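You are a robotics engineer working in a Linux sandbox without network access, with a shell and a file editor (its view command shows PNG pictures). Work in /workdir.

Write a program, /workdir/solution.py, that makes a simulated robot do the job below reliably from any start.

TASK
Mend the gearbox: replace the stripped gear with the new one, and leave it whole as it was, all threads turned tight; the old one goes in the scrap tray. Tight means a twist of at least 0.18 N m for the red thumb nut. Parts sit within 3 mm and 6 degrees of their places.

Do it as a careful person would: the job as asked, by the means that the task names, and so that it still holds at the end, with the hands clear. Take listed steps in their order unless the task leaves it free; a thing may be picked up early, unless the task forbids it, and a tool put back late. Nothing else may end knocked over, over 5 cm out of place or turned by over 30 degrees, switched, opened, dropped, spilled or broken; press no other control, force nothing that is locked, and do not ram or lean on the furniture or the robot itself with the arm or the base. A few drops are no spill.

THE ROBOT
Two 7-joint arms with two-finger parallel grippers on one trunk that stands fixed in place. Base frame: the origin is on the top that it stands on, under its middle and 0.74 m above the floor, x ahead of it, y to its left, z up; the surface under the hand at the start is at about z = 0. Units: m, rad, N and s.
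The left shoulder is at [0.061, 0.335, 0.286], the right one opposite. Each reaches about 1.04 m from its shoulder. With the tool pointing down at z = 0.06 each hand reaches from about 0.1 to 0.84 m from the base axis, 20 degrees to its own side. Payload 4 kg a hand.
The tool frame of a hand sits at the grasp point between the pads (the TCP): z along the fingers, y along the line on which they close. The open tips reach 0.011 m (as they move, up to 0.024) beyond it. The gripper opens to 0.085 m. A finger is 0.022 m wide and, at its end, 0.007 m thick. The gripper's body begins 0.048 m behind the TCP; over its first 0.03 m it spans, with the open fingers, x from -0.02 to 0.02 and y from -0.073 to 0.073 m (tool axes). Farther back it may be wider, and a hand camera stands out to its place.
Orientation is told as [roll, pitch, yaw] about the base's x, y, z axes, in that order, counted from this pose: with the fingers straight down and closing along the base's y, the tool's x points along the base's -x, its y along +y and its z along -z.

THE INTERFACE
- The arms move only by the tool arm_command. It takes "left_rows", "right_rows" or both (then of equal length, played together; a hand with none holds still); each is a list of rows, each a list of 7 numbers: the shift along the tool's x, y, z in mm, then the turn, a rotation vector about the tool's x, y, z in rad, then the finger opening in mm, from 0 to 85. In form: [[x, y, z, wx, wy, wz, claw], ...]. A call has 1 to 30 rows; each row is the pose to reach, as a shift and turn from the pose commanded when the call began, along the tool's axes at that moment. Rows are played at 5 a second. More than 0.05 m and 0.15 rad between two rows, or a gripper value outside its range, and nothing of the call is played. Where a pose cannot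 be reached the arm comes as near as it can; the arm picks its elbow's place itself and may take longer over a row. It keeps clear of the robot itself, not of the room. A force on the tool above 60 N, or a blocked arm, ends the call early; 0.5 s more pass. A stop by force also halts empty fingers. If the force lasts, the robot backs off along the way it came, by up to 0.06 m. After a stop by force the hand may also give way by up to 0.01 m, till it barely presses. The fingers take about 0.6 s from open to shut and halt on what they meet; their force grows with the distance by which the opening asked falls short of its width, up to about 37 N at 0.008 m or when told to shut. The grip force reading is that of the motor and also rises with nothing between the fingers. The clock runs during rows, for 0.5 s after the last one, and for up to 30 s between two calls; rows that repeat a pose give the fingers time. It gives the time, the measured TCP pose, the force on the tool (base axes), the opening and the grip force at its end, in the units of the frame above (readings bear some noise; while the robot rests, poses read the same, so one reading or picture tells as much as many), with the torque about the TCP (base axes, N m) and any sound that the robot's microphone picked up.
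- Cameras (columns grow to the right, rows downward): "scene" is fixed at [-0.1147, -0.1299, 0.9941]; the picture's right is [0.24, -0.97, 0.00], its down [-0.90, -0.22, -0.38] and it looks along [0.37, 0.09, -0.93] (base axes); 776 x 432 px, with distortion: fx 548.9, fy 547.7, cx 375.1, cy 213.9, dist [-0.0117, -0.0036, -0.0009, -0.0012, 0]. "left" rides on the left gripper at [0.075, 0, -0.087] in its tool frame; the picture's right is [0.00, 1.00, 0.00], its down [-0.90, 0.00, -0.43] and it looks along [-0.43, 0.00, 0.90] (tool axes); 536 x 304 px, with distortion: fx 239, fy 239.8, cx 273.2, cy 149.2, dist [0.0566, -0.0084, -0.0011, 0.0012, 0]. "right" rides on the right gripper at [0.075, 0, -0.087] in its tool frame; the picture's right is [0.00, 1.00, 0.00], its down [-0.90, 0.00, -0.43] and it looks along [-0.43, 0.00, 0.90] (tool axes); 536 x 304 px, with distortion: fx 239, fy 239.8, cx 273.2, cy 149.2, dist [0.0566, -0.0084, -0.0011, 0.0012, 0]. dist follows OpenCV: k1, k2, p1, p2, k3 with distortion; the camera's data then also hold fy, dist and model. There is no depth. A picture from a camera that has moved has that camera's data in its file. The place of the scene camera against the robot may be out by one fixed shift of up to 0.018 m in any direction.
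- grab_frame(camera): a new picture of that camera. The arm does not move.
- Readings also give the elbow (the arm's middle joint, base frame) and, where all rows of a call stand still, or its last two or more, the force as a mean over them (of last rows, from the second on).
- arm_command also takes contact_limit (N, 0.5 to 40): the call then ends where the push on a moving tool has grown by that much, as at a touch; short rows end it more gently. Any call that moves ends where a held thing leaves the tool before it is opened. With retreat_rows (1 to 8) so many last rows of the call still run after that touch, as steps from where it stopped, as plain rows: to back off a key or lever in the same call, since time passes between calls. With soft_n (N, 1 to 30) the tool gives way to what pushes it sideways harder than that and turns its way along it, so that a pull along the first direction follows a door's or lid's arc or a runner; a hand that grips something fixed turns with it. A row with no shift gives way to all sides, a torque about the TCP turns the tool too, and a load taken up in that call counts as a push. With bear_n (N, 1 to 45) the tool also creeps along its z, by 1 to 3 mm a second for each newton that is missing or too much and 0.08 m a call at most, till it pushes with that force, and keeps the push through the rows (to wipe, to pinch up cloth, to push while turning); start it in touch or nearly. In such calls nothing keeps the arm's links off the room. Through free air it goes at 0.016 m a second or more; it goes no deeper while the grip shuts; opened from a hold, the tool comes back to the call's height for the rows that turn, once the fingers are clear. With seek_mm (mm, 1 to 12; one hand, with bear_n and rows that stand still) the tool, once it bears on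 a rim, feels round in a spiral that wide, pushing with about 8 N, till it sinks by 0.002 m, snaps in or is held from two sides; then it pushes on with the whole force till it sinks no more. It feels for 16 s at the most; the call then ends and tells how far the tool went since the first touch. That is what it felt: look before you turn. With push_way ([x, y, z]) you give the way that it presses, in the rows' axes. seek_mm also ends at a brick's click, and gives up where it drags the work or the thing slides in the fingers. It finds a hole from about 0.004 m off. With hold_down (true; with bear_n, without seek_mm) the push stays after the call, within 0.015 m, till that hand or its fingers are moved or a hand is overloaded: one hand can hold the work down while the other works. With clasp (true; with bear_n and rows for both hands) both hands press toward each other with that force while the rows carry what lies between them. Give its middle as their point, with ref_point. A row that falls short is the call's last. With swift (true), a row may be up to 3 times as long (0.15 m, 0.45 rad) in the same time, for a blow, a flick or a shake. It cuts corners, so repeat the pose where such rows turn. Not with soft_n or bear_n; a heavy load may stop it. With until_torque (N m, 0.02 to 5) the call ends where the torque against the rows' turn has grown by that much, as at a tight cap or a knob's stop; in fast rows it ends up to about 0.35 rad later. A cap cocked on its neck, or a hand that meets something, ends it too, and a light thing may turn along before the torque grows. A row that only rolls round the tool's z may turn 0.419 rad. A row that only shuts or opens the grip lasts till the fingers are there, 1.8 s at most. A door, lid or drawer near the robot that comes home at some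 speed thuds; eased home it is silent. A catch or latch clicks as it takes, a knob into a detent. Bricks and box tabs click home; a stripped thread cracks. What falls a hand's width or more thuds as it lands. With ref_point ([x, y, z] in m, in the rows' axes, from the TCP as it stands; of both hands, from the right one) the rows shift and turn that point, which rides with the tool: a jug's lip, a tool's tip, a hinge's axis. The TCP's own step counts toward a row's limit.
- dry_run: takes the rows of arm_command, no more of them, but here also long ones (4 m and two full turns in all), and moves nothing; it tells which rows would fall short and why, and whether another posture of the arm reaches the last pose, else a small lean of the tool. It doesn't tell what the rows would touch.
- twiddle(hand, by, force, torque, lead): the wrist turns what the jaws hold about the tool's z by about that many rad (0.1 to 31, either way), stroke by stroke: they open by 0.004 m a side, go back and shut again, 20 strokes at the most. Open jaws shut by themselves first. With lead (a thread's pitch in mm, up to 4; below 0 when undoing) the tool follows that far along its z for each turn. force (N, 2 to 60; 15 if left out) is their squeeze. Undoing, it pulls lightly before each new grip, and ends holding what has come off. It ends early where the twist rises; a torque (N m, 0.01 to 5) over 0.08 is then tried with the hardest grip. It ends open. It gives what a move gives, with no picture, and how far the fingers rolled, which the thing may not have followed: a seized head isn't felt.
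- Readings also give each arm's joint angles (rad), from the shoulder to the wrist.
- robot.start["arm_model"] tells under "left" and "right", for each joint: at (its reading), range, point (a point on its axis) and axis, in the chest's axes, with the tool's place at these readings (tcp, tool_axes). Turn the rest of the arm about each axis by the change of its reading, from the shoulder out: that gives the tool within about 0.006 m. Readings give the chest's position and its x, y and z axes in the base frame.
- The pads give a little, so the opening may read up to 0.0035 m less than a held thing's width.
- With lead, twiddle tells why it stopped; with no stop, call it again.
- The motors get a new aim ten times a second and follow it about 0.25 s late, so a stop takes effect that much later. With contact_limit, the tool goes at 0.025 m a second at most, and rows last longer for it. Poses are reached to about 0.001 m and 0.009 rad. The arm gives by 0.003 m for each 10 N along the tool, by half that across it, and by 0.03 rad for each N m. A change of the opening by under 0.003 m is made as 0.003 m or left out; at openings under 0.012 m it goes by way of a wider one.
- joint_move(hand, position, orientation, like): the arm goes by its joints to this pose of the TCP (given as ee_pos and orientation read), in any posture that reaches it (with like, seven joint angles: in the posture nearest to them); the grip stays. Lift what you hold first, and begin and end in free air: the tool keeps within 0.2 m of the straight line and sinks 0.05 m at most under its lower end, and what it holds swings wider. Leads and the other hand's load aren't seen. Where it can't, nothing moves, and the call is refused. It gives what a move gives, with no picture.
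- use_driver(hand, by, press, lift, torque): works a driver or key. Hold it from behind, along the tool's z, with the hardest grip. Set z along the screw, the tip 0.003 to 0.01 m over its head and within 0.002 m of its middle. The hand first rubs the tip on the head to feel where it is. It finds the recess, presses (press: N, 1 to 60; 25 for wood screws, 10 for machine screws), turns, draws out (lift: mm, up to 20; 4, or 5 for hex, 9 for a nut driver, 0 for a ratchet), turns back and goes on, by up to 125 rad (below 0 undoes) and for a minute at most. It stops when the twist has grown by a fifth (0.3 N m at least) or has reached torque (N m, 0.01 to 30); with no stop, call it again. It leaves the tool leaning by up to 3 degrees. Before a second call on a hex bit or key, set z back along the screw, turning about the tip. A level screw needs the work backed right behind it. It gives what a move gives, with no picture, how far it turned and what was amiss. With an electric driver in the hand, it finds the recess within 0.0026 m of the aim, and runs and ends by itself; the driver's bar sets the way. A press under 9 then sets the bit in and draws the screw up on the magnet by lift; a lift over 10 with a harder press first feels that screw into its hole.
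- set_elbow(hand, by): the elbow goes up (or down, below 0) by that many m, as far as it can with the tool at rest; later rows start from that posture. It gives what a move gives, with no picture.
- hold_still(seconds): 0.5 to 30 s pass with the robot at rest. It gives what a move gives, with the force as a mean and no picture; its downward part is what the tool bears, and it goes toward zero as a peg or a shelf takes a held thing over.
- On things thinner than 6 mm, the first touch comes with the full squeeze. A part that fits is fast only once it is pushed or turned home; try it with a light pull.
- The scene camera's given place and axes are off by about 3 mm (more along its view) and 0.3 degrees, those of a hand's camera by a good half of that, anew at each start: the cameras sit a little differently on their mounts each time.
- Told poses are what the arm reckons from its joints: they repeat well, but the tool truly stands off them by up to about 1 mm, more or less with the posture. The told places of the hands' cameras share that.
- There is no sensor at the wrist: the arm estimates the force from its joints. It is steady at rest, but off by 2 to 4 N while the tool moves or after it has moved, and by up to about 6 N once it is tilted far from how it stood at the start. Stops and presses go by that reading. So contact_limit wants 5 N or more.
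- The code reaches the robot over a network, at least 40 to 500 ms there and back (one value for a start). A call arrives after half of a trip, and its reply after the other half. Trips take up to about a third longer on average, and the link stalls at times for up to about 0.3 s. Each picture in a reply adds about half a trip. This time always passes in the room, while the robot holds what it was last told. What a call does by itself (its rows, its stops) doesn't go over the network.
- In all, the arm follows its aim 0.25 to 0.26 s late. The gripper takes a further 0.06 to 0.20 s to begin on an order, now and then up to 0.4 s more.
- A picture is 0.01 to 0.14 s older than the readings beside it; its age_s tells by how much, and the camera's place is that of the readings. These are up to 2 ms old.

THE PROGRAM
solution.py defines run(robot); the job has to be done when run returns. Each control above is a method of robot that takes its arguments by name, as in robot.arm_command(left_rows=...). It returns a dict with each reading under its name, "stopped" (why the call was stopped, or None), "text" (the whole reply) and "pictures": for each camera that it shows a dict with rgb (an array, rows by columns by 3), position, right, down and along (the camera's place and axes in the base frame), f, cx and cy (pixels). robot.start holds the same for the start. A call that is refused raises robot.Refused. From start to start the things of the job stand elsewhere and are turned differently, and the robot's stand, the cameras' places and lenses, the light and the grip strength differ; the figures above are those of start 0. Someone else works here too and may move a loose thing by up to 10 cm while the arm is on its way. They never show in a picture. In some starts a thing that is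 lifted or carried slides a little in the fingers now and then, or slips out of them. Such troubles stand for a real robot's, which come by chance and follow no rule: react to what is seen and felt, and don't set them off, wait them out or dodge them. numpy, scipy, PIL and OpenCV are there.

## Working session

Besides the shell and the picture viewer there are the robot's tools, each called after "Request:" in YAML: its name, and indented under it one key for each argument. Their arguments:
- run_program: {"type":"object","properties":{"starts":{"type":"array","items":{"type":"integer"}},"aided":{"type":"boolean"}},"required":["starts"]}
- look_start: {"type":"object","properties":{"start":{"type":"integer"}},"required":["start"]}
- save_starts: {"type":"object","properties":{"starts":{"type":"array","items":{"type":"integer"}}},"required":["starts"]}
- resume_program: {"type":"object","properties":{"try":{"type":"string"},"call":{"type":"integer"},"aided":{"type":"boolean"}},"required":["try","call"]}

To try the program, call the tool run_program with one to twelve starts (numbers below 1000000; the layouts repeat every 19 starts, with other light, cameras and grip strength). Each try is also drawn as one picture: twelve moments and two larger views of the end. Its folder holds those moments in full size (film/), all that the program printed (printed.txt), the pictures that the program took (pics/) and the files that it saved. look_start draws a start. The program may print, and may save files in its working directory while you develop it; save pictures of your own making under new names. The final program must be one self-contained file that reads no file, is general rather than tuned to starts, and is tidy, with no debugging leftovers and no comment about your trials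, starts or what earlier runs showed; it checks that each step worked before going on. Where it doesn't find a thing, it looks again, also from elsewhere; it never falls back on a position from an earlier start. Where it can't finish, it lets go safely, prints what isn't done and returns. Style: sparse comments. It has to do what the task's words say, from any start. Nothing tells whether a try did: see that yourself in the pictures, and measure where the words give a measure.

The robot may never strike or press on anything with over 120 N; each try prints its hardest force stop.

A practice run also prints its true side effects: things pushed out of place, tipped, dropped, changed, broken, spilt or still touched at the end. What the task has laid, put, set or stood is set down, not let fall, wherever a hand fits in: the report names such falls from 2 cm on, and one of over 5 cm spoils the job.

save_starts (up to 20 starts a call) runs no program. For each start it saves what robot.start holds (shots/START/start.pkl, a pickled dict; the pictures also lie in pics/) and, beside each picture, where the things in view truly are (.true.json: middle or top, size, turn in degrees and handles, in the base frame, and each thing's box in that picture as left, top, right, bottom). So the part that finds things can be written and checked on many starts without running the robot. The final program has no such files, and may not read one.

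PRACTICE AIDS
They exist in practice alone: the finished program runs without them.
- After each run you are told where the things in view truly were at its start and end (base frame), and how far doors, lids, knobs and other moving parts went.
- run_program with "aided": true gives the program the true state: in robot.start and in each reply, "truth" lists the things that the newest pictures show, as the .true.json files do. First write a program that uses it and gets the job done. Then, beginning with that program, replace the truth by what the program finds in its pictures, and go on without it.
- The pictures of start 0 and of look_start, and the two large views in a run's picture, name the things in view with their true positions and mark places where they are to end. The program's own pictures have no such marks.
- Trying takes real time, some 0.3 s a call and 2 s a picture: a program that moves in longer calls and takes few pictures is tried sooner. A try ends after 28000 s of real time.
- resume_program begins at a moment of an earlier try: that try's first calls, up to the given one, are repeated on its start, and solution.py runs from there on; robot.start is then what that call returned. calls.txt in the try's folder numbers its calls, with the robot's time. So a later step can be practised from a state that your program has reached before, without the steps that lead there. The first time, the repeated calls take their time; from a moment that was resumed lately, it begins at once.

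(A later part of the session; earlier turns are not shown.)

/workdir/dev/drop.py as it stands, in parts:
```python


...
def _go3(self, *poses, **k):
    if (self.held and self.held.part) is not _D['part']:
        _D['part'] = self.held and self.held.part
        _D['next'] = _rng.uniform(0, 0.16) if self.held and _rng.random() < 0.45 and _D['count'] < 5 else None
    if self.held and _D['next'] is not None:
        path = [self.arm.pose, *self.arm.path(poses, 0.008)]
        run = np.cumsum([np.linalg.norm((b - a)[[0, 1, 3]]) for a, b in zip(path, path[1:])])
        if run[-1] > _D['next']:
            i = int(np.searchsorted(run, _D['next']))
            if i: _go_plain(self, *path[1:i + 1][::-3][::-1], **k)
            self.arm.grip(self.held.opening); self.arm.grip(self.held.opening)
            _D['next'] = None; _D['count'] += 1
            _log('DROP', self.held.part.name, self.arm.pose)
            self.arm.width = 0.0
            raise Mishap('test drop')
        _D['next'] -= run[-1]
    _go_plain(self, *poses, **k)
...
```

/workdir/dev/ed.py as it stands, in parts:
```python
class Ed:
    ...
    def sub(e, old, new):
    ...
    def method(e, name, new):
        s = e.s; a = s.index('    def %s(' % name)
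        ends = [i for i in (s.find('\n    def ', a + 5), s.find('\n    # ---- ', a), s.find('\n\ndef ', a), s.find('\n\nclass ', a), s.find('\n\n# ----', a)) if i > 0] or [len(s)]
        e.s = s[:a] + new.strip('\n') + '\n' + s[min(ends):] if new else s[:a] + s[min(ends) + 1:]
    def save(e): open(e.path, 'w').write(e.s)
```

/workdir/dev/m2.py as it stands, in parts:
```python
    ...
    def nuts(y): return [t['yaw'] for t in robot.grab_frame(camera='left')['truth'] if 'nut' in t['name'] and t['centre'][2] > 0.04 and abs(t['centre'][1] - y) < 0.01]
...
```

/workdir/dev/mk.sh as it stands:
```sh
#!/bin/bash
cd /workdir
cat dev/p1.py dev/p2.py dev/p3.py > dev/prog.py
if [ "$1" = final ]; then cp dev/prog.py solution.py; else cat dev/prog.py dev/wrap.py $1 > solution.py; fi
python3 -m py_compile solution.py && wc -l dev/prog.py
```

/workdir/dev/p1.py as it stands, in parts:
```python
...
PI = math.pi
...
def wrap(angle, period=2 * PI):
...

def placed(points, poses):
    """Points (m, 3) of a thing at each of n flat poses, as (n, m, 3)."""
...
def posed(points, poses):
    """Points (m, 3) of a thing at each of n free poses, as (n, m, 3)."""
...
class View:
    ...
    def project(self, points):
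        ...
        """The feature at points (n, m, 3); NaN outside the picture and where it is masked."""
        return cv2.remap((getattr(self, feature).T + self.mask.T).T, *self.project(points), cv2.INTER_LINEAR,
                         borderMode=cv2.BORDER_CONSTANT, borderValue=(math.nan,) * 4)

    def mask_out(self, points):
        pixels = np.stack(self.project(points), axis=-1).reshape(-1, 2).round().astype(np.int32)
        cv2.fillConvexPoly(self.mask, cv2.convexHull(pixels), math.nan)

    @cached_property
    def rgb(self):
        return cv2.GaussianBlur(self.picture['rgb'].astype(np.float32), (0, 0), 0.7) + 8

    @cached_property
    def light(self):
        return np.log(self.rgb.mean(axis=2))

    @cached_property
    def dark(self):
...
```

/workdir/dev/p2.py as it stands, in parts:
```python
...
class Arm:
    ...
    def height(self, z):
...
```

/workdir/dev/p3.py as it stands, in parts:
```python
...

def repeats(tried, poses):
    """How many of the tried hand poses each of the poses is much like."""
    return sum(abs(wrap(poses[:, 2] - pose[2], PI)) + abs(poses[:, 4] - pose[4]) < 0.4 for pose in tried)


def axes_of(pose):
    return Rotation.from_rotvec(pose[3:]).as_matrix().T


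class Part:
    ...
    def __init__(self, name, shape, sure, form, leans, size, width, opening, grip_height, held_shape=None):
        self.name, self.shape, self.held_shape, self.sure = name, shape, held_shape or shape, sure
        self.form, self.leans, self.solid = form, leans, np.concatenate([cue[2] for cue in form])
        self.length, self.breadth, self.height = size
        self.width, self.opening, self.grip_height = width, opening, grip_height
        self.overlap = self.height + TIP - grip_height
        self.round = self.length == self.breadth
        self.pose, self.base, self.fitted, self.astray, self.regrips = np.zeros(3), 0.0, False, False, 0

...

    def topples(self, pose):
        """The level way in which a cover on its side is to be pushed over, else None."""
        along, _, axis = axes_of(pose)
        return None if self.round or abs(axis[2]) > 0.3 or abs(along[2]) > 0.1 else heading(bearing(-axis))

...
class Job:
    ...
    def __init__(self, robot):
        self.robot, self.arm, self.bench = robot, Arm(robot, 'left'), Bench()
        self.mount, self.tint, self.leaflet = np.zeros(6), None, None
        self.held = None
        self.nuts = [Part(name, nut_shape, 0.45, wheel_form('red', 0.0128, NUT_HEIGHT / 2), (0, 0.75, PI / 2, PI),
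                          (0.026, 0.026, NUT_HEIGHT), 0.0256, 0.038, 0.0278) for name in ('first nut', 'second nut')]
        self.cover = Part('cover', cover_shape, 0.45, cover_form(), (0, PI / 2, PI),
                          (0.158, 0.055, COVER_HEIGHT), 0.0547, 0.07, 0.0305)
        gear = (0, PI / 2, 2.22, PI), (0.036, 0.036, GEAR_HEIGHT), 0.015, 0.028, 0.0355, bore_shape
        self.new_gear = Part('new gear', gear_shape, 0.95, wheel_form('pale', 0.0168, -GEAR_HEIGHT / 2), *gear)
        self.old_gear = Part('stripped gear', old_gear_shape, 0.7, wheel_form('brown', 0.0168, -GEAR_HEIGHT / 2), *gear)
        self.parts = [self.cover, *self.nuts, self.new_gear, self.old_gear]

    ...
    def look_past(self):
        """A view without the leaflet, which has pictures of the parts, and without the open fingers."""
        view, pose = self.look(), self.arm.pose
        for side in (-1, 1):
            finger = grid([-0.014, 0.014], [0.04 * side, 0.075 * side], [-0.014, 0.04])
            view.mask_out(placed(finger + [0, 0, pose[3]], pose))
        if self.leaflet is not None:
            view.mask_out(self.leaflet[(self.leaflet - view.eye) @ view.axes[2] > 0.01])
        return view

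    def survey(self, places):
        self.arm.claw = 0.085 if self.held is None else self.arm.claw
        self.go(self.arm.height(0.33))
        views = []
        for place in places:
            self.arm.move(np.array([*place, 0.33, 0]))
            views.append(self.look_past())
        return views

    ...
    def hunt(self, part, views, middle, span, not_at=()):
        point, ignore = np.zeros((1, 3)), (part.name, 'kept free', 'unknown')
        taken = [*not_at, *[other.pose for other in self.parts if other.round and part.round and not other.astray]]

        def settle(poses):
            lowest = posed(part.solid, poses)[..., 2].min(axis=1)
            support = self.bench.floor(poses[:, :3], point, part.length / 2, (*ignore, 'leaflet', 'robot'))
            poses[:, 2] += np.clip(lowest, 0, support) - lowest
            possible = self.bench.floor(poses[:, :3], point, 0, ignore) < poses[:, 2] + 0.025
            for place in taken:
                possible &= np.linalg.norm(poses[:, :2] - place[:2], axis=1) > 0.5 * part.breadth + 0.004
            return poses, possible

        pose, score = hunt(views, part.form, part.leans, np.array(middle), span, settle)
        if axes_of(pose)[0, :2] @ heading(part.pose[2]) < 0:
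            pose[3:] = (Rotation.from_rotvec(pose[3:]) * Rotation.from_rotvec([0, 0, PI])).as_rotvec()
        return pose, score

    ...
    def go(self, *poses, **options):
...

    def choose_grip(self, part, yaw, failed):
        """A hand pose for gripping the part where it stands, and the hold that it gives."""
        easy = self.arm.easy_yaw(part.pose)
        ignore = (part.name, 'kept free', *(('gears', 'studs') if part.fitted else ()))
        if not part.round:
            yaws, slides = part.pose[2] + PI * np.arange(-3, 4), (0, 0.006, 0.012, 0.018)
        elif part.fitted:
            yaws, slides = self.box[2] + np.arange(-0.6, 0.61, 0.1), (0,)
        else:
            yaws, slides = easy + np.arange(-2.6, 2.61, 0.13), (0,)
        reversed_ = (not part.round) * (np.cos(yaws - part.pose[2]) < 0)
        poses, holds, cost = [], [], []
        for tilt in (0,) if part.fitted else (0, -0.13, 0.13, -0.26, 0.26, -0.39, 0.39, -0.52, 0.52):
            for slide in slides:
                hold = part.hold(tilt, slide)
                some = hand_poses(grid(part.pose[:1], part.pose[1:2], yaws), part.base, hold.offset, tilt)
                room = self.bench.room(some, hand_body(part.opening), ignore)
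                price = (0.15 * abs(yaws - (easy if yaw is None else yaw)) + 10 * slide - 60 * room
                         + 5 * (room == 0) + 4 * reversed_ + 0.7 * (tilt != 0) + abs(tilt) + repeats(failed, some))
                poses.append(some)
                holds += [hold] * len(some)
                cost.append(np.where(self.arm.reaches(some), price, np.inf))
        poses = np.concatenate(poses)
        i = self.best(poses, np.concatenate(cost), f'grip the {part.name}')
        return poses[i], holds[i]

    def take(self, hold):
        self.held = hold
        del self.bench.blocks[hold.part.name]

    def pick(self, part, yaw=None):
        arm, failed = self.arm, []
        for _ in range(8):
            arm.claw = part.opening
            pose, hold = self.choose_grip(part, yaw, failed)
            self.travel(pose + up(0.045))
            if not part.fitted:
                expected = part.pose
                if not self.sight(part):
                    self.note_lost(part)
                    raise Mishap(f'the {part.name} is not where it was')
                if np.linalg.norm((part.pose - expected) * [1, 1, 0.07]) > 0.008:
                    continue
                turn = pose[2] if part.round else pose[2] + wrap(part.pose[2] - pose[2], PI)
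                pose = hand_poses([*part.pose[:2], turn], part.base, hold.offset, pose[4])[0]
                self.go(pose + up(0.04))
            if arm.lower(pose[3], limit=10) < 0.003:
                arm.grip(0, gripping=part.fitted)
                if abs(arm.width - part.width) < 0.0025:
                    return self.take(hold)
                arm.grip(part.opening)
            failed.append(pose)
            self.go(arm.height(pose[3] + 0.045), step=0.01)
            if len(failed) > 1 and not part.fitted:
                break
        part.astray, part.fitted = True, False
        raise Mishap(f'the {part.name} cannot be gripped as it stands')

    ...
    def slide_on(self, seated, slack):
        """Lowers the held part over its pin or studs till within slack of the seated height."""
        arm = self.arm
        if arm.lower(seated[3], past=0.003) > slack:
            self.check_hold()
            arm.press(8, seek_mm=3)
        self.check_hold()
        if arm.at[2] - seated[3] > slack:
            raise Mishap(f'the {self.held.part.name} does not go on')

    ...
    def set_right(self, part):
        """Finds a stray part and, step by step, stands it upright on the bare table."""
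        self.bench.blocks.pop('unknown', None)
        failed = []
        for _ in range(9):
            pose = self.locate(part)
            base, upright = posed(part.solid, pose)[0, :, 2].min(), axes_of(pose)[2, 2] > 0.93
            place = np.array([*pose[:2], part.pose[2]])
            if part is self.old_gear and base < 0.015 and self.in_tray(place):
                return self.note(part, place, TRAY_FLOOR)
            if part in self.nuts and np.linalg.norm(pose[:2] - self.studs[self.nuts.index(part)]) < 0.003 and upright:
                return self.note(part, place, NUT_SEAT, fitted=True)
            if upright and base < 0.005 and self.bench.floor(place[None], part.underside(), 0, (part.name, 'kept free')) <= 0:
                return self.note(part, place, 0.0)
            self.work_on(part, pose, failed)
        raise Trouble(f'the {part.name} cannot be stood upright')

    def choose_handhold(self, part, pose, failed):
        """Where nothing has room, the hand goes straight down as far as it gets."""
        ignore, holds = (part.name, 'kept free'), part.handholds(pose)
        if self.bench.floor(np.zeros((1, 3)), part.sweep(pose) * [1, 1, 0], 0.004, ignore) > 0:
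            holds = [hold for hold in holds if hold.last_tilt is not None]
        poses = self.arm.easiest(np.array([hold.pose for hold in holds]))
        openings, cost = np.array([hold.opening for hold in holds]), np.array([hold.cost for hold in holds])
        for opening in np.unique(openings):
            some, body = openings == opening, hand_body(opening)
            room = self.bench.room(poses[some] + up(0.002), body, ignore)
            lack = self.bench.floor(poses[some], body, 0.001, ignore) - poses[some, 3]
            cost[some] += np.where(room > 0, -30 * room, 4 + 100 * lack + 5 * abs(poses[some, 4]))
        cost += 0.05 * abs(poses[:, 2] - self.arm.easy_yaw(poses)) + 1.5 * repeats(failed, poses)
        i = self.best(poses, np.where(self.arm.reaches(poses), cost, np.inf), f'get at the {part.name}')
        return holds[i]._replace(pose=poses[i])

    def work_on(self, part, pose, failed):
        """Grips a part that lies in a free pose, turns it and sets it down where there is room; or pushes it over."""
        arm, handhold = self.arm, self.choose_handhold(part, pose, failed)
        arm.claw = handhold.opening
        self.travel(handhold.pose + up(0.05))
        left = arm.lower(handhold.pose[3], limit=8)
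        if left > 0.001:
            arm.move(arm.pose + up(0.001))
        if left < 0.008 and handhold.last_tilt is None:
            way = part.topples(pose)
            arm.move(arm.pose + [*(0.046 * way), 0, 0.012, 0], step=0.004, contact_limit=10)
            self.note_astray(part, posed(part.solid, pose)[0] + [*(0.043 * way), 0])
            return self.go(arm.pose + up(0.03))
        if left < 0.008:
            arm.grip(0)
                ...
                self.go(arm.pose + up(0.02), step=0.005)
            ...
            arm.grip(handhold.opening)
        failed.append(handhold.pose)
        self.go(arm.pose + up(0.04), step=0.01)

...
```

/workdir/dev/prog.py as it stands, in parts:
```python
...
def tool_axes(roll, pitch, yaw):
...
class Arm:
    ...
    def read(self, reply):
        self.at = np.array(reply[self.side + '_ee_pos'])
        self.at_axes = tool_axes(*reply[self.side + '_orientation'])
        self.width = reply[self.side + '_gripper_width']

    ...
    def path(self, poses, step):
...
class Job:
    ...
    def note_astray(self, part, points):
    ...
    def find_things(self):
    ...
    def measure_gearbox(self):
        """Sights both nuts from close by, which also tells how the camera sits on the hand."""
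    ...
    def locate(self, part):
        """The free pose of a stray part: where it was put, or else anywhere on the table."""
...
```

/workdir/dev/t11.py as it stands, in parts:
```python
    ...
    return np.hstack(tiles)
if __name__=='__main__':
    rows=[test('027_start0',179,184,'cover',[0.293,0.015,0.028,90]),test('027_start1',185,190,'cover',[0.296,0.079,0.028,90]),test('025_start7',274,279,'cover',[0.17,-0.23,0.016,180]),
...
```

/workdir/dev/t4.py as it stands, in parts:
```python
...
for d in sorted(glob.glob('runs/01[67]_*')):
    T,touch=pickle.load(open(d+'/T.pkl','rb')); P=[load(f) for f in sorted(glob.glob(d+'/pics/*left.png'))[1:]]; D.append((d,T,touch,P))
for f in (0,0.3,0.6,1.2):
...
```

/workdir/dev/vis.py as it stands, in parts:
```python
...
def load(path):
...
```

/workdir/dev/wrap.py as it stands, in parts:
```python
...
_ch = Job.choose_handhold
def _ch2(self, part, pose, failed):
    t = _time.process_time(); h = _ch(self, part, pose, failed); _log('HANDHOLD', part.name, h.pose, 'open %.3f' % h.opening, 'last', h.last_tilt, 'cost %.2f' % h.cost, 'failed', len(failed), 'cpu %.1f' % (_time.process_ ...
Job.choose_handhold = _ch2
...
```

```bash
cd /workdir && cat > dev/e15.py <<'EOF'
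from ed import Ed
e = Ed('dev/p3.py')
e.sub('''        taken = [*not_at, *[other.pose for other in self.parts if other.round and part.round and not other.astray]]
''', '''        taken = [*not_at, *[np.array([*other.pose[:2], other.base + other.height / 2]) for other in self.parts
                            if other.round and part.round and not other.astray]]
''')
e.sub("np.linalg.norm(poses[:, :2] - place[:2], axis=1) > 0.5 * part.breadth + 0.004", "np.linalg.norm(poses[:, :3] - place[:3], axis=1) > 0.55 * part.breadth")
e.sub("self.pose, self.base, self.fitted, self.astray, self.regrips = np.zeros(3), 0.0, False, False, 0", "self.pose, self.base, self.fitted, self.astray = np.zeros(3), 0.0, False, False\n        self.regrips, self.failed = 0, []")
e.sub("def choose_grip(self, part, yaw, failed):", "def choose_grip(self, part, yaw):")
e.sub("repeats(failed, some)", "part.repeats(some)")
e.sub("1.5 * repeats(failed, poses)", "1.5 * part.repeats(poses)")
a = e.s.index('def repeats('); b = e.s.index('def axes_of(')
e.s = e.s[:a] + e.s[b:]
e.sub('''    def topples(self''', '''    def repeats(self, poses):
        """How many failed grips each of the hand poses is much like."""
        return sum(abs(wrap(poses[:, 2] - pose[2], PI)) + abs(poses[:, 4] - pose[4]) < 0.4 for pose in self.failed)

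    def topples(self''')
e.sub("        self.held = hold\n", "        self.held, hold.part.failed = hold, []\n")
e.sub('''        arm, failed = self.arm, []
        for _ in range(8):
            arm.claw = part.opening
            pose, hold = self.choose_grip(part, yaw, failed)''', '''        arm = self.arm
        for _ in range(4):
            arm.claw = part.opening
            pose, hold = self.choose_grip(part, yaw)''')
e.sub('''            failed.append(pose)
            self.go(arm.height(pose[3] + 0.045), step=0.01)
            if len(failed) > 1 and not part.fitted:
                break
''', '''            part.failed.append(pose)
            self.go(arm.height(pose[3] + 0.045), step=0.01)
            if not part.fitted:
                break
''')
e.sub("        failed = []\n        for _ in range(9):", "        for _ in range(9):")
e.sub("self.work_on(part, pose, failed)\n", "self.work_on(part, pose)\n")
e.sub("def choose_handhold(self, part, pose, failed):", "def choose_handhold(self, part, pose):")
e.sub("def work_on(self, part, pose, failed):", "def work_on(self, part, pose):")
e.sub("self.choose_handhold(part, pose, failed)\n", "self.choose_handhold(part, pose)\n")
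e.sub("        failed.append(handhold.pose)\n", "        part.failed.append(handhold.pose)\n")
e.sub("        self.arm.claw = 0.085 if self.held is None else self.arm.claw\n", "        self.arm.claw = 0.085\n")
e.sub('''            view.mask_out(placed(finger + [0, 0, pose[3]], pose))
        if self.leaflet is not None:
            view.mask_out(self.leaflet[(self.leaflet - view.eye) @ view.axes[2] > 0.01])
''', '''            view.mask_out(placed(finger + [0, 0, pose[3]], pose)[0])
        view.mask_out(self.leaflet)
''')
e.sub("self.mount, self.tint, self.leaflet = np.zeros(6), None, None\n        self.held = None", "self.mount, self.tint, self.leaflet, self.held = np.zeros(6), None, np.empty((0, 3)), None")
e.save()
e = Ed('dev/p1.py')
e.method('mask_out', '''
    def mask_out(self, points):
        ahead = points[(points - self.eye) @ self.axes[2] > 0.01]
        if len(ahead):
            pixels = np.stack(self.project(ahead), axis=-1).round().astype(np.int32)
            cv2.fillConvexPoly(self.mask, cv2.convexHull(pixels), math.nan)
''')
e.save()
e = Ed('dev/wrap.py')
e.sub("def _ch2(self, part, pose, failed):", "def _ch2(self, part, pose):")
e.sub("_ch(self, part, pose, failed)", "_ch(self, part, pose)")
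e.sub("len(failed)", "len(part.failed)")
e.save()
e = Ed('dev/drop.py')
e.sub("_rng.random() < 0.45 and", "_rng.random() < (0.1 if self.held.part.astray else 0.5) and")
e.sub("            self.arm.width = 0.0\n", "            self.arm.width = -1.0\n")
e.save()
EOF
python3 dev/e15.py && dev/mk.sh dev/drop.py
cat > dev/h.sh <<'EOF'
#!/bin/bash
# recovery lines of runs
for r in "$@"; do echo "== $r"; grep -h "DROP\|HUNT\|HANDHOLD\|STRAY\|MISHAP\|TROUBLE\|Error\|ELBOW\|REFUSED" $r/log.txt | grep -v "test drop" | sed "s/np.float64//g; s/ cpu.*//; s/  */ /g" | cut -c1-190; tail -2 $r/printed.txt | head -1; done
EOF
chmod +x dev/h.sh
```

```text
1417 dev/prog.py
```

Request:
run_program:
  starts: [0,2,3]
  aided: true

```text
start 0: the program ran to its end; ended at 29 s after 15 calls; force stops 0; side effects: none; picture: runs/029_start0/film.png
truly, at the start (base frame, m): steel pinion middle [0.19, -0.007, 0.024], turned -77.0 degrees; drive gear middle [0.19, -0.072, 0.024], turned -84.0 degrees; new gear middle [0.112, 0.124, 0.01], turned -161.0 degrees; gearbox cover middle [0.19, -0.045, 0.028], turned -90.0 degrees; red thumb nut middle [0.19, 0.023, 0.05], turned -90.0 degrees; red thumb nut middle [0.19, -0.113, 0.05], turned -90.0 degrees; stripped gear middle [0.19, -0.034, 0.024], turned -90.0 degrees; scrap tray top [0.188, -0.22, 0.004], turned -98.0 degrees; leaflet middle [0.411, -0.157, 0.133], turned -105.0 degrees; leaflet middle [0.524, -0.655, 0.133], turned -90.0 degrees; red card box left lid wing middle [0.292, -0.558, 0.002], turned to 0.0 degrees (shut 90.0, open 0.0); red card box lid flap middle [0.362, -0.655, 0.002], turned to 0.0 degrees (shut 90.0, open 0.0); scrap tray middle [0.188, -0.22, 0.011], turned -98.0 degrees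; red card box left back ear middle [0.212, -0.548, 0.002], turned to 0.0 degrees (shut 90.0, open 0.0); red card box lid middle [0.29, -0.655, 0.002], turned to -0.0 degrees (shut 90.0, open 0.0)
truly, at the end (base frame, m): steel pinion middle [0.19, -0.007, 0.024], turned -77.0 degrees; drive gear middle [0.19, -0.072, 0.024], turned -84.0 degrees; new gear middle [0.112, 0.124, 0.01], turned -161.0 degrees; gearbox cover middle [0.19, -0.045, 0.028], turned -90.0 degrees; red thumb nut middle [0.19, 0.023, 0.05], turned -90.0 degrees; red thumb nut middle [0.19, -0.113, 0.05], turned -90.0 degrees; stripped gear middle [0.19, -0.034, 0.024], turned -90.0 degrees; scrap tray top [0.188, -0.22, 0.004], turned -98.0 degrees; leaflet middle [0.411, -0.157, 0.133], turned -105.0 degrees; red card box back wall middle [0.213, -0.655, 0.002], turned to -0.0 degrees (shut 90.0, open 0.0); red card box right back ear middle [0.212, -0.762, 0.002], turned to 0.0 degrees (shut 90.0, open 0.0); red card box lid middle [0.29, -0.655, 0.002], turned to -0.0 degrees (shut 90.0, open 0.0); red card box right lid wing middle [0.292, -0.752, 0.002], turned to 0.0 degrees (shut 90.0, open 0.0); red card box middle [0.13, -0.655, 0.002], turned -90.0 degrees; red card box right side middle [0.13, -0.762, 0.002], turned to 0.0 degrees (shut 90.0, open 0.0); red card box lid flap middle [0.362, -0.655, 0.002], turned to 0.0 degrees (shut 90.0, open 0.0)
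truly, parts that move: red card box left lid wing turns from 90 (shut) to 0 (open) degrees: 0 at the start, 0 to 0 on the way, 0 at the end; red card box lid flap turns from 90 (shut) to 0 (open) degrees: 0 at the start, 0 to 0 on the way, 0 at the end; red card box left back ear turns from 90 (shut) to 0 (open) degrees: 0 at the start, 0 to 0 on the way, 0 at the end; red card box lid turns from 90 (shut) to 0 (open) degrees: -0 at the start, -0 to -0 on the way, -0 at the end; red card box back wall turns from 90 (shut) to 0 (open) degrees: -0 at the start, -0 to -0 on the way, -0 at the end; red card box right back ear turns from 90 (shut) to 0 (open) degrees: 0 at the start, 0 to 0 on the way, 0 at the end; red card box right lid wing turns from 90 (shut) to 0 (open) degrees: 0 at the start, 0 to 0 on the way, 0 at the end; red card box right side turns from 90 (shut) to 0 (open) degrees: 0 at the start, 0 to 0 on the way, 0 at the end
Traceback (most recent call last):
  File "solution.py", line 1507, in st
    try: return step()
                ~~~~^^
  File "solution.py", line 803, in find_things
    missing = self.read_survey(pictures)
  File "solution.py", line 811, in read_survey
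    self.box, score = fit(views, box_shape(), [0.2, -0.05, PI / 2], (0.15, 0.22), PI / 2, 0.009, 0.001)
                      ~~~^^^^^^^^^^^^^^^^^^^^^^^^^^^^^^^^^^^^^^^^^^^^^^^^^^^^^^^^^^^^^^^^^^^^^^^^^^^^^^
  File "solution.py", line 1461, in fit
    p, s = _fit(views, shape, guess, span, *a, **k)
           ~~~~^^^^^^^^^^^^^^^^^^^^^^^^^^^^^^^^^^^^
  File "solution.py", line 302, in fit
    scores = np.concatenate([[likeness(view, shape, part, step) for view in views]
                              ~~~~~~~~^^^^^^^^^^^^^^^^^^^^^^^^^
  File "solution.py", line 283, in likeness
    value = view.sample(feature, put(points, poses))
  File "solution.py", line 106, in sample
    return cv2.remap((getattr(self, feature).T + self.mask.T).T, *self.project(points), cv2.INTER_LINEAR,
                      ~~~~~~~^^^^^^^^^^^^^^^
  File "solution.py", line 138, in red
    excess = (self.rgb[..., 0] - 1.35 * self.rgb[..., 1]) / (0.6 * math.exp(np.median(self.light)))
              ~~~~~~~~^^^^^^^^
TypeError: 'method' object is not subscriptable
Stopped: 'method' object is not subscriptable. Not done: finding the parts, measuring the gearbox, taking the nuts off, taking the cover off, finding the stripped gear, scrapping the stripped gear, fitting the new gear, putting the cover on, tightening the first nut, tightening the second nut.
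elbow y max 0.342 cpu 1

start 2: the program ran to its end; ended at 33 s after 15 calls; force stops 0; side effects: none; picture: runs/029_start2/film.png
truly, at the start (base frame, m): steel pinion middle [0.19, -0.057, 0.024], turned -77.0 degrees; drive gear middle [0.19, -0.122, 0.024], turned -84.0 degrees; new gear middle [0.258, -0.114, 0.01], turned -82.0 degrees; gearbox cover middle [0.19, -0.095, 0.028], turned -90.0 degrees; red thumb nut middle [0.19, -0.027, 0.05], turned -90.0 degrees; red thumb nut middle [0.19, -0.163, 0.05], turned -90.0 degrees; stripped gear middle [0.19, -0.084, 0.024], turned -90.0 degrees; scrap tray top [0.205, -0.268, 0.004], turned -3.0 degrees; leaflet middle [0.425, -0.182, 0.133], turned -100.0 degrees; leaflet middle [0.524, -0.705, 0.133], turned -90.0 degrees; red card box left lid wing middle [0.292, -0.608, 0.002], turned to 0.0 degrees (shut 90.0, open 0.0); gear pack middle [0.207, -0.49, 0.01], turned 7.0 degrees; red card box lid flap middle [0.362, -0.705, 0.002], turned to 0.0 degrees (shut 90.0, open 0.0); red card box left back ear middle [0.212, -0.598, 0.002], turned to 0.0 degrees (shut 90.0, open 0.0); red card box lid middle [0.29, -0.705, 0.002], turned to -0.0 degrees (shut 90.0, open 0.0); red card box back wall middle [0.213, -0.705, 0.002], turned to -0.0 degrees (shut 90.0, open 0.0)
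truly, at the end (base frame, m): steel pinion middle [0.19, -0.057, 0.024], turned -77.0 degrees; drive gear middle [0.19, -0.122, 0.024], turned -84.0 degrees; new gear middle [0.258, -0.114, 0.01], turned -82.0 degrees; gearbox cover middle [0.19, -0.095, 0.028], turned -90.0 degrees; red thumb nut middle [0.19, -0.027, 0.05], turned -90.0 degrees; red thumb nut middle [0.19, -0.163, 0.05], turned -90.0 degrees; stripped gear middle [0.19, -0.084, 0.024], turned -90.0 degrees; scrap tray top [0.205, -0.268, 0.004], turned -3.0 degrees; red card box back wall middle [0.213, -0.705, 0.002], turned to -0.0 degrees (shut 90.0, open 0.0); leaflet middle [0.425, -0.182, 0.133], turned -100.0 degrees; red card box lid middle [0.29, -0.705, 0.002], turned to -0.0 degrees (shut 90.0, open 0.0); red card box middle [0.13, -0.705, 0.002], turned -90.0 degrees; red card box left back ear middle [0.212, -0.598, 0.002], turned to 0.0 degrees (shut 90.0, open 0.0); red card box right back ear middle [0.212, -0.812, 0.002], turned to 0.0 degrees (shut 90.0, open 0.0); red card box left lid wing middle [0.292, -0.608, 0.002], turned to 0.0 degrees (shut 90.0, open 0.0); red card box right lid wing middle [0.292, -0.802, 0.002], turned to 0.0 degrees (shut 90.0, open 0.0)
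truly, parts that move: red card box left lid wing turns from 90 (shut) to 0 (open) degrees: 0 at the start, 0 to 0 on the way, 0 at the end; red card box lid flap turns from 90 (shut) to 0 (open) degrees: 0 at the start, 0 to 0 on the way, 0 at the end; red card box left back ear turns from 90 (shut) to 0 (open) degrees: 0 at the start, 0 to 0 on the way, 0 at the end; red card box lid turns from 90 (shut) to 0 (open) degrees: -0 at the start, -0 to -0 on the way, -0 at the end; red card box back wall turns from 90 (shut) to 0 (open) degrees: -0 at the start, -0 to -0 on the way, -0 at the end; red card box right back ear turns from 90 (shut) to 0 (open) degrees: 0 at the start, 0 to 0 on the way, 0 at the end; red card box right lid wing turns from 90 (shut) to 0 (open) degrees: 0 at the start, 0 to 0 on the way, 0 at the end; red card box left side turns from 90 (shut) to 0 (open) degrees: 0 at the start, 0 to 0 on the way, 0 at the end
Traceback (most recent call last):
  File "solution.py", line 1507, in st
    try: return step()
                ~~~~^^
  File "solution.py", line 803, in find_things
    missing = self.read_survey(pictures)
  File "solution.py", line 811, in read_survey
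    self.box, score = fit(views, box_shape(), [0.2, -0.05, PI / 2], (0.15, 0.22), PI / 2, 0.009, 0.001)
                      ~~~^^^^^^^^^^^^^^^^^^^^^^^^^^^^^^^^^^^^^^^^^^^^^^^^^^^^^^^^^^^^^^^^^^^^^^^^^^^^^^
  File "solution.py", line 1461, in fit
    p, s = _fit(views, shape, guess, span, *a, **k)
           ~~~~^^^^^^^^^^^^^^^^^^^^^^^^^^^^^^^^^^^^
  File "solution.py", line 302, in fit
    scores = np.concatenate([[likeness(view, shape, part, step) for view in views]
                              ~~~~~~~~^^^^^^^^^^^^^^^^^^^^^^^^^
  File "solution.py", line 283, in likeness
    value = view.sample(feature, put(points, poses))
  File "solution.py", line 106, in sample
    return cv2.remap((getattr(self, feature).T + self.mask.T).T, *self.project(points), cv2.INTER_LINEAR,
                      ~~~~~~~^^^^^^^^^^^^^^^
  File "solution.py", line 138, in red
    excess = (self.rgb[..., 0] - 1.35 * self.rgb[..., 1]) / (0.6 * math.exp(np.median(self.light)))
              ~~~~~~~~^^^^^^^^
TypeError: 'method' object is not subscriptable
Stopped: 'method' object is not subscriptable. Not done: finding the parts, measuring the gearbox, taking the nuts off, taking the cover off, finding the stripped gear, scrapping the stripped gear, fitting the new gear, putting the cover on, tightening the first nut, tightening the second nut.
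elbow y max 0.342 cpu 1

start 3: the program ran to its end; ended at 27 s after 15 calls; force stops 0; side effects: none; picture: runs/029_start3/film.png
truly, at the start (base frame, m): steel pinion middle [0.14, -0.007, 0.024], turned -77.0 degrees; drive gear middle [0.14, -0.072, 0.024], turned -84.0 degrees; new gear middle [0.226, -0.08, 0.01], turned -94.0 degrees; gearbox cover middle [0.14, -0.045, 0.028], turned -90.0 degrees; red thumb nut middle [0.14, 0.023, 0.05], turned -90.0 degrees; red thumb nut middle [0.14, -0.113, 0.05], turned -90.0 degrees; stripped gear middle [0.14, -0.034, 0.024], turned -90.0 degrees; scrap tray top [0.022, -0.186, 0.004], turned -124.0 degrees; leaflet middle [0.474, -0.655, 0.133], turned -90.0 degrees; leaflet middle [0.388, -0.049, 0.133], turned -83.0 degrees; red card box lid flap middle [0.312, -0.655, 0.002], turned to 0.0 degrees (shut 90.0, open 0.0); red card box left lid wing middle [0.242, -0.558, 0.002], turned to 0.0 degrees (shut 90.0, open 0.0); red card box lid middle [0.24, -0.655, 0.002], turned to -0.0 degrees (shut 90.0, open 0.0)
truly, at the end (base frame, m): steel pinion middle [0.14, -0.007, 0.024], turned -77.0 degrees; drive gear middle [0.14, -0.072, 0.024], turned -84.0 degrees; new gear middle [0.226, -0.08, 0.01], turned -94.0 degrees; gearbox cover middle [0.14, -0.045, 0.028], turned -90.0 degrees; red thumb nut middle [0.14, 0.023, 0.05], turned -90.0 degrees; red thumb nut middle [0.14, -0.113, 0.05], turned -90.0 degrees; stripped gear middle [0.14, -0.034, 0.024], turned -90.0 degrees; scrap tray top [0.022, -0.186, 0.004], turned -124.0 degrees; leaflet middle [0.388, -0.049, 0.133], turned -83.0 degrees; red card box lid middle [0.24, -0.655, 0.002], turned to -0.0 degrees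 (shut 90.0, open 0.0); red card box right lid wing middle [0.242, -0.752, 0.002], turned to 0.0 degrees (shut 90.0, open 0.0); leaflet middle [0.474, -0.655, 0.133], turned -90.0 degrees; red card box back wall middle [0.163, -0.655, 0.002], turned to -0.0 degrees (shut 90.0, open 0.0); red card box right back ear middle [0.162, -0.762, 0.002], turned to 0.0 degrees (shut 90.0, open 0.0); red card box lid flap middle [0.312, -0.655, 0.002], turned to 0.0 degrees (shut 90.0, open 0.0); red card box left lid wing middle [0.242, -0.558, 0.002], turned to 0.0 degrees (shut 90.0, open 0.0)
truly, parts that move: red card box lid flap turns from 90 (shut) to 0 (open) degrees: 0 at the start, 0 to 0 on the way, 0 at the end; red card box left lid wing turns from 90 (shut) to 0 (open) degrees: 0 at the start, 0 to 0 on the way, 0 at the end; red card box lid turns from 90 (shut) to 0 (open) degrees: -0 at the start, -0 to -0 on the way, -0 at the end; red card box right back ear turns from 90 (shut) to 0 (open) degrees: 0 at the start, 0 to 0 on the way, 0 at the end; red card box right side turns from 90 (shut) to 0 (open) degrees: 0 at the start, 0 to 0 on the way, 0 at the end; red card box right lid wing turns from 90 (shut) to 0 (open) degrees: 0 at the start, 0 to 0 on the way, 0 at the end; red card box back wall turns from 90 (shut) to 0 (open) degrees: -0 at the start, -0 to -0 on the way, -0 at the end
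Traceback (most recent call last):
  File "solution.py", line 1507, in st
    try: return step()
                ~~~~^^
  File "solution.py", line 803, in find_things
    missing = self.read_survey(pictures)
  File "solution.py", line 811, in read_survey
    self.box, score = fit(views, box_shape(), [0.2, -0.05, PI / 2], (0.15, 0.22), PI / 2, 0.009, 0.001)
                      ~~~^^^^^^^^^^^^^^^^^^^^^^^^^^^^^^^^^^^^^^^^^^^^^^^^^^^^^^^^^^^^^^^^^^^^^^^^^^^^^^
  File "solution.py", line 1461, in fit
    p, s = _fit(views, shape, guess, span, *a, **k)
           ~~~~^^^^^^^^^^^^^^^^^^^^^^^^^^^^^^^^^^^^
  File "solution.py", line 302, in fit
    scores = np.concatenate([[likeness(view, shape, part, step) for view in views]
                              ~~~~~~~~^^^^^^^^^^^^^^^^^^^^^^^^^
  File "solution.py", line 283, in likeness
    value = view.sample(feature, put(points, poses))
  File "solution.py", line 106, in sample
    return cv2.remap((getattr(self, feature).T + self.mask.T).T, *self.project(points), cv2.INTER_LINEAR,
                      ~~~~~~~^^^^^^^^^^^^^^^
  File "solution.py", line 138, in red
    excess = (self.rgb[..., 0] - 1.35 * self.rgb[..., 1]) / (0.6 * math.exp(np.median(self.light)))
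              ~~~~~~~~^^^^^^^^
TypeError: 'method' object is not subscriptable
Stopped: 'method' object is not subscriptable. Not done: finding the parts, measuring the gearbox, taking the nuts off, taking the cover off, finding the stripped gear, scrapping the stripped gear, fitting the new gear, putting the cover on, tightening the first nut, tightening the second nut.
elbow y max 0.342 cpu 1
```

```bash
cd /workdir && python3 - <<'EOF'
import sys; sys.path.insert(0,'dev')
from ed import Ed
e=Ed('dev/p1.py'); e.sub("    def rgb(self):","    @cached_property\n    def rgb(self):"); e.save()
e=Ed('dev/ed.py'); e.sub("s.find('\\n    # ---- ', a), ","s.find('\\n    # ---- ', a), s.find('\\n    @', a), "); e.save()
EOF
sed -n 104,122p dev/p1.py; dev/mk.sh dev/drop.py
cat > dev/mock.py <<'EOF'
import sys,glob,time; sys.path.insert(0,'dev')
from vis import load
from prog import *
np.set_printoptions(suppress=True,precision=3,linewidth=200)
class Mock:
    class Refused(Exception): pass
    def __init__(s,run):
        s.p=np.array([0.2,0.06,0.38]); s.R=tool_axes(0,0,PI/2); s.w=0.085; s.grip=0.0256
        s.pics=[load(f) for f in sorted(glob.glob(run+'/pics/*left.png'))[1:10]]; s.n=0; s.start=s.reply()
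    def reply(s):
        o=Rotation.from_matrix(s.R@np.diag([-1.,1,-1])).as_euler('xyz')
        return {k+'_'+n:v for k in('left','right') for n,v in dict(ee_pos=s.p.copy(),orientation=o,gripper_width=s.w).items()}|dict(stopped=None,text='')
    def arm_command(s,left_rows=None,right_rows=None,**o):
        r=np.array(left_rows or right_rows); assert len(r)<=30 and (0<=r[:,6]).all() and (r[:,6]<=85.001).all()
        d=np.diff(np.vstack([np.zeros(7),r]),axis=0); assert np.linalg.norm(d[:,:3],axis=1).max()<50
        if left_rows:
            s.p=s.p+s.R@r[-1,:3]/1000; s.R=s.R@Rotation.from_rotvec(r[-1,3:6]).as_matrix(); s.w=max(r[-1,6]/1000,s.grip)
        return s.reply()
    def dry_run(s,**k): return dict(text='ok')
    def joint_move(s,hand,position,orientation,like):
        d=s.reply(); d[hand+'_ee_pos']=position; d[hand+'_orientation']=orientation
        if hand=='left': s.p=np.array(position); s.R=tool_axes(*orientation)
        return d
    def grab_frame(s,camera):
        s.n+=1; return dict(pictures={'left':s.pics[min(s.n-1,len(s.pics)-1)]})
def start(run):
    r=Mock(run); j=Job(r); j.find_things(); j.measure_gearbox(); return r,j
if __name__=='__main__':
    import copy
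    r,j=start('runs/'+sys.argv[1]); blocks=copy.deepcopy(j.bench.blocks)
    put=j.put_down
    def put2(place,base): print('     put at',place,'offset',j.held.offset,'then',j.held.then.pose,j.held.then.last_tilt); put(place,base)
    j.put_down=put2
    ch=j.choose_handhold
    def ch2(part,pose): h=ch(part,pose); r.grip=h.opening-0.014 if h.opening>0.03 else 0; print('  hold',h.pose,'open',h.opening,'last',h.last_tilt,'cost %.2f'%h.cost); return h
    j.choose_handhold=ch2
    for part in (j.nuts[0],j.new_gear,j.cover):
        for lean in part.leans:
            j.bench.blocks=copy.deepcopy(blocks); r.grip=0
            pose=np.array([*eval(sys.argv[2]),0,*Rotation.from_euler('ZX',[float(sys.argv[3]),lean]).as_rotvec()]); pose[2]=-posed(part.solid,pose)[0,:,2].min()
            j.note_astray(part,posed(part.solid,pose)[0]); t=time.time(); print(part.name,'lean %.2f'%lean)
            try: j.work_on(part,pose)
            except Trouble as e: print('  TROUBLE',e); j.held=None
            print('     %.1fs'%(time.time()-t))
    j.locate(j.cover)
EOF
python3 dev/mock.py 025_start7 "(0.22,-0.2)" 0.3
```

```text
    def sample(self, feature, points):
        """The feature at points (n, m, 3); NaN outside the picture and where it is masked."""
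        return cv2.remap((getattr(self, feature).T + self.mask.T).T, *self.project(points), cv2.INTER_LINEAR,
                         borderMode=cv2.BORDER_CONSTANT, borderValue=(math.nan,) * 4)

    def mask_out(self, points):
        ahead = points[(points - self.eye) @ self.axes[2] > 0.01]
        if len(ahead):
            pixels = np.stack(self.project(ahead), axis=-1).round().astype(np.int32)
            cv2.fillConvexPoly(self.mask, cv2.convexHull(pixels), math.nan)

    @cached_property
    def rgb(self):
        return cv2.GaussianBlur(self.picture['rgb'].astype(np.float32), (0, 0), 0.7) + 8

    @cached_property
    def light(self):
        return np.log(self.rgb.mean(axis=2))

1418 dev/prog.py
first nut lean 0.00
  hold [ 0.22  -0.2    1.178  0.029  0.   ] open 0.04 last 0.0 cost 0.00
     put at [0.16  0.08  1.833] offset [ 0.     0.    -0.029] then [0.    0.    0.    0.029 0.   ] 0.0
     1.6s
first nut lean 0.75
  hold [ 0.223 -0.209  1.871  0.03  -0.39 ] open 0.04 last 0.3 cost 0.17
     put at [ 0.22  -0.115  3.403] offset [-0.005  0.    -0.029] then [-0.    -0.    -3.142  0.03   0.   ] 0.0
     2.1s
first nut lean 1.57
  hold [ 0.223 -0.21   1.871  0.03  -0.39 ] open 0.04 last 1.0 cost 0.36
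     put at [ 0.13  -0.205  2.88 ] offset [-0.015  0.    -0.022] then [-0.    -0.    -3.142  0.03   0.   ] -0.2
     2.1s
first nut lean 3.14
  hold [ 0.222 -0.209  1.753  0.027 -0.39 ] open 0.04 last 1.0 cost 1.93
     put at [ 0.13  -0.205  2.88 ] offset [-0.018 -0.    -0.027] then [-0.01   0.     6.283  0.031 -0.39 ] 1.0
     2.1s
new gear lean 0.00
  hold [ 0.22  -0.2    1.178  0.025  0.   ] open 0.048 last 0.0 cost 0.00
     put at [ 0.13  -0.175  1.571] offset [ 0.     0.    -0.025] then [0.    0.    0.    0.025 0.   ] 0.0
     1.6s
new gear lean 1.57
  hold [ 0.22  -0.201  1.871  0.034 -0.39 ] open 0.048 last 1.0 cost 0.36
     put at [ 0.235 -0.22   3.142] offset [-0.017  0.    -0.017] then [ 0.001  0.    -3.142  0.026  0.   ] -0.2
     2.6s
new gear lean 2.22
  hold [ 0.221 -0.202  1.871  0.033 -0.39 ] open 0.048 last 1.0 cost 1.01
     put at [ 0.13  -0.205  2.88 ] offset [-0.02   0.    -0.025] then [-0.001  0.    -3.142  0.033  0.3  ] -0.52
     2.4s
new gear lean 3.14
  hold [ 0.221 -0.207  1.753  0.034 -0.39 ] open 0.048 last 1.0 cost 1.93
     put at [ 0.115 -0.205  2.88 ] offset [-0.022  0.    -0.027] then [-0.001  0.     6.283  0.035 -0.39 ] 1.0
     2.4s
cover lean 0.00
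  hold [ 0.22  -0.2    0.3    0.035  0.   ] open 0.068 last 0.0 cost 0.00
     put at [ 0.205 -0.205  1.309] offset [ 0.     0.    -0.035] then [ 0.     0.    -0.     0.035  0.   ] 0.0
     1.6s
cover lean 1.57
  hold [ 0.22  -0.2    0.3    0.059  0.   ] open 0.044 last 0.0 cost 1.57
     put at [ 0.205 -0.235  1.833] offset [ 0.     0.    -0.059] then [-0.    -0.032  1.571  0.061  0.   ] None
     1.5s
cover lean 3.14
  hold [ 0.168 -0.224  1.871  0.033 -0.39 ] open 0.024 last 1.0 cost 1.93
     put at [ 0.22  -0.265  1.309] offset [-0.016 -0.057 -0.04 ] then [-0.032 -0.     0.     0.063  0.   ] None
     1.2s
```

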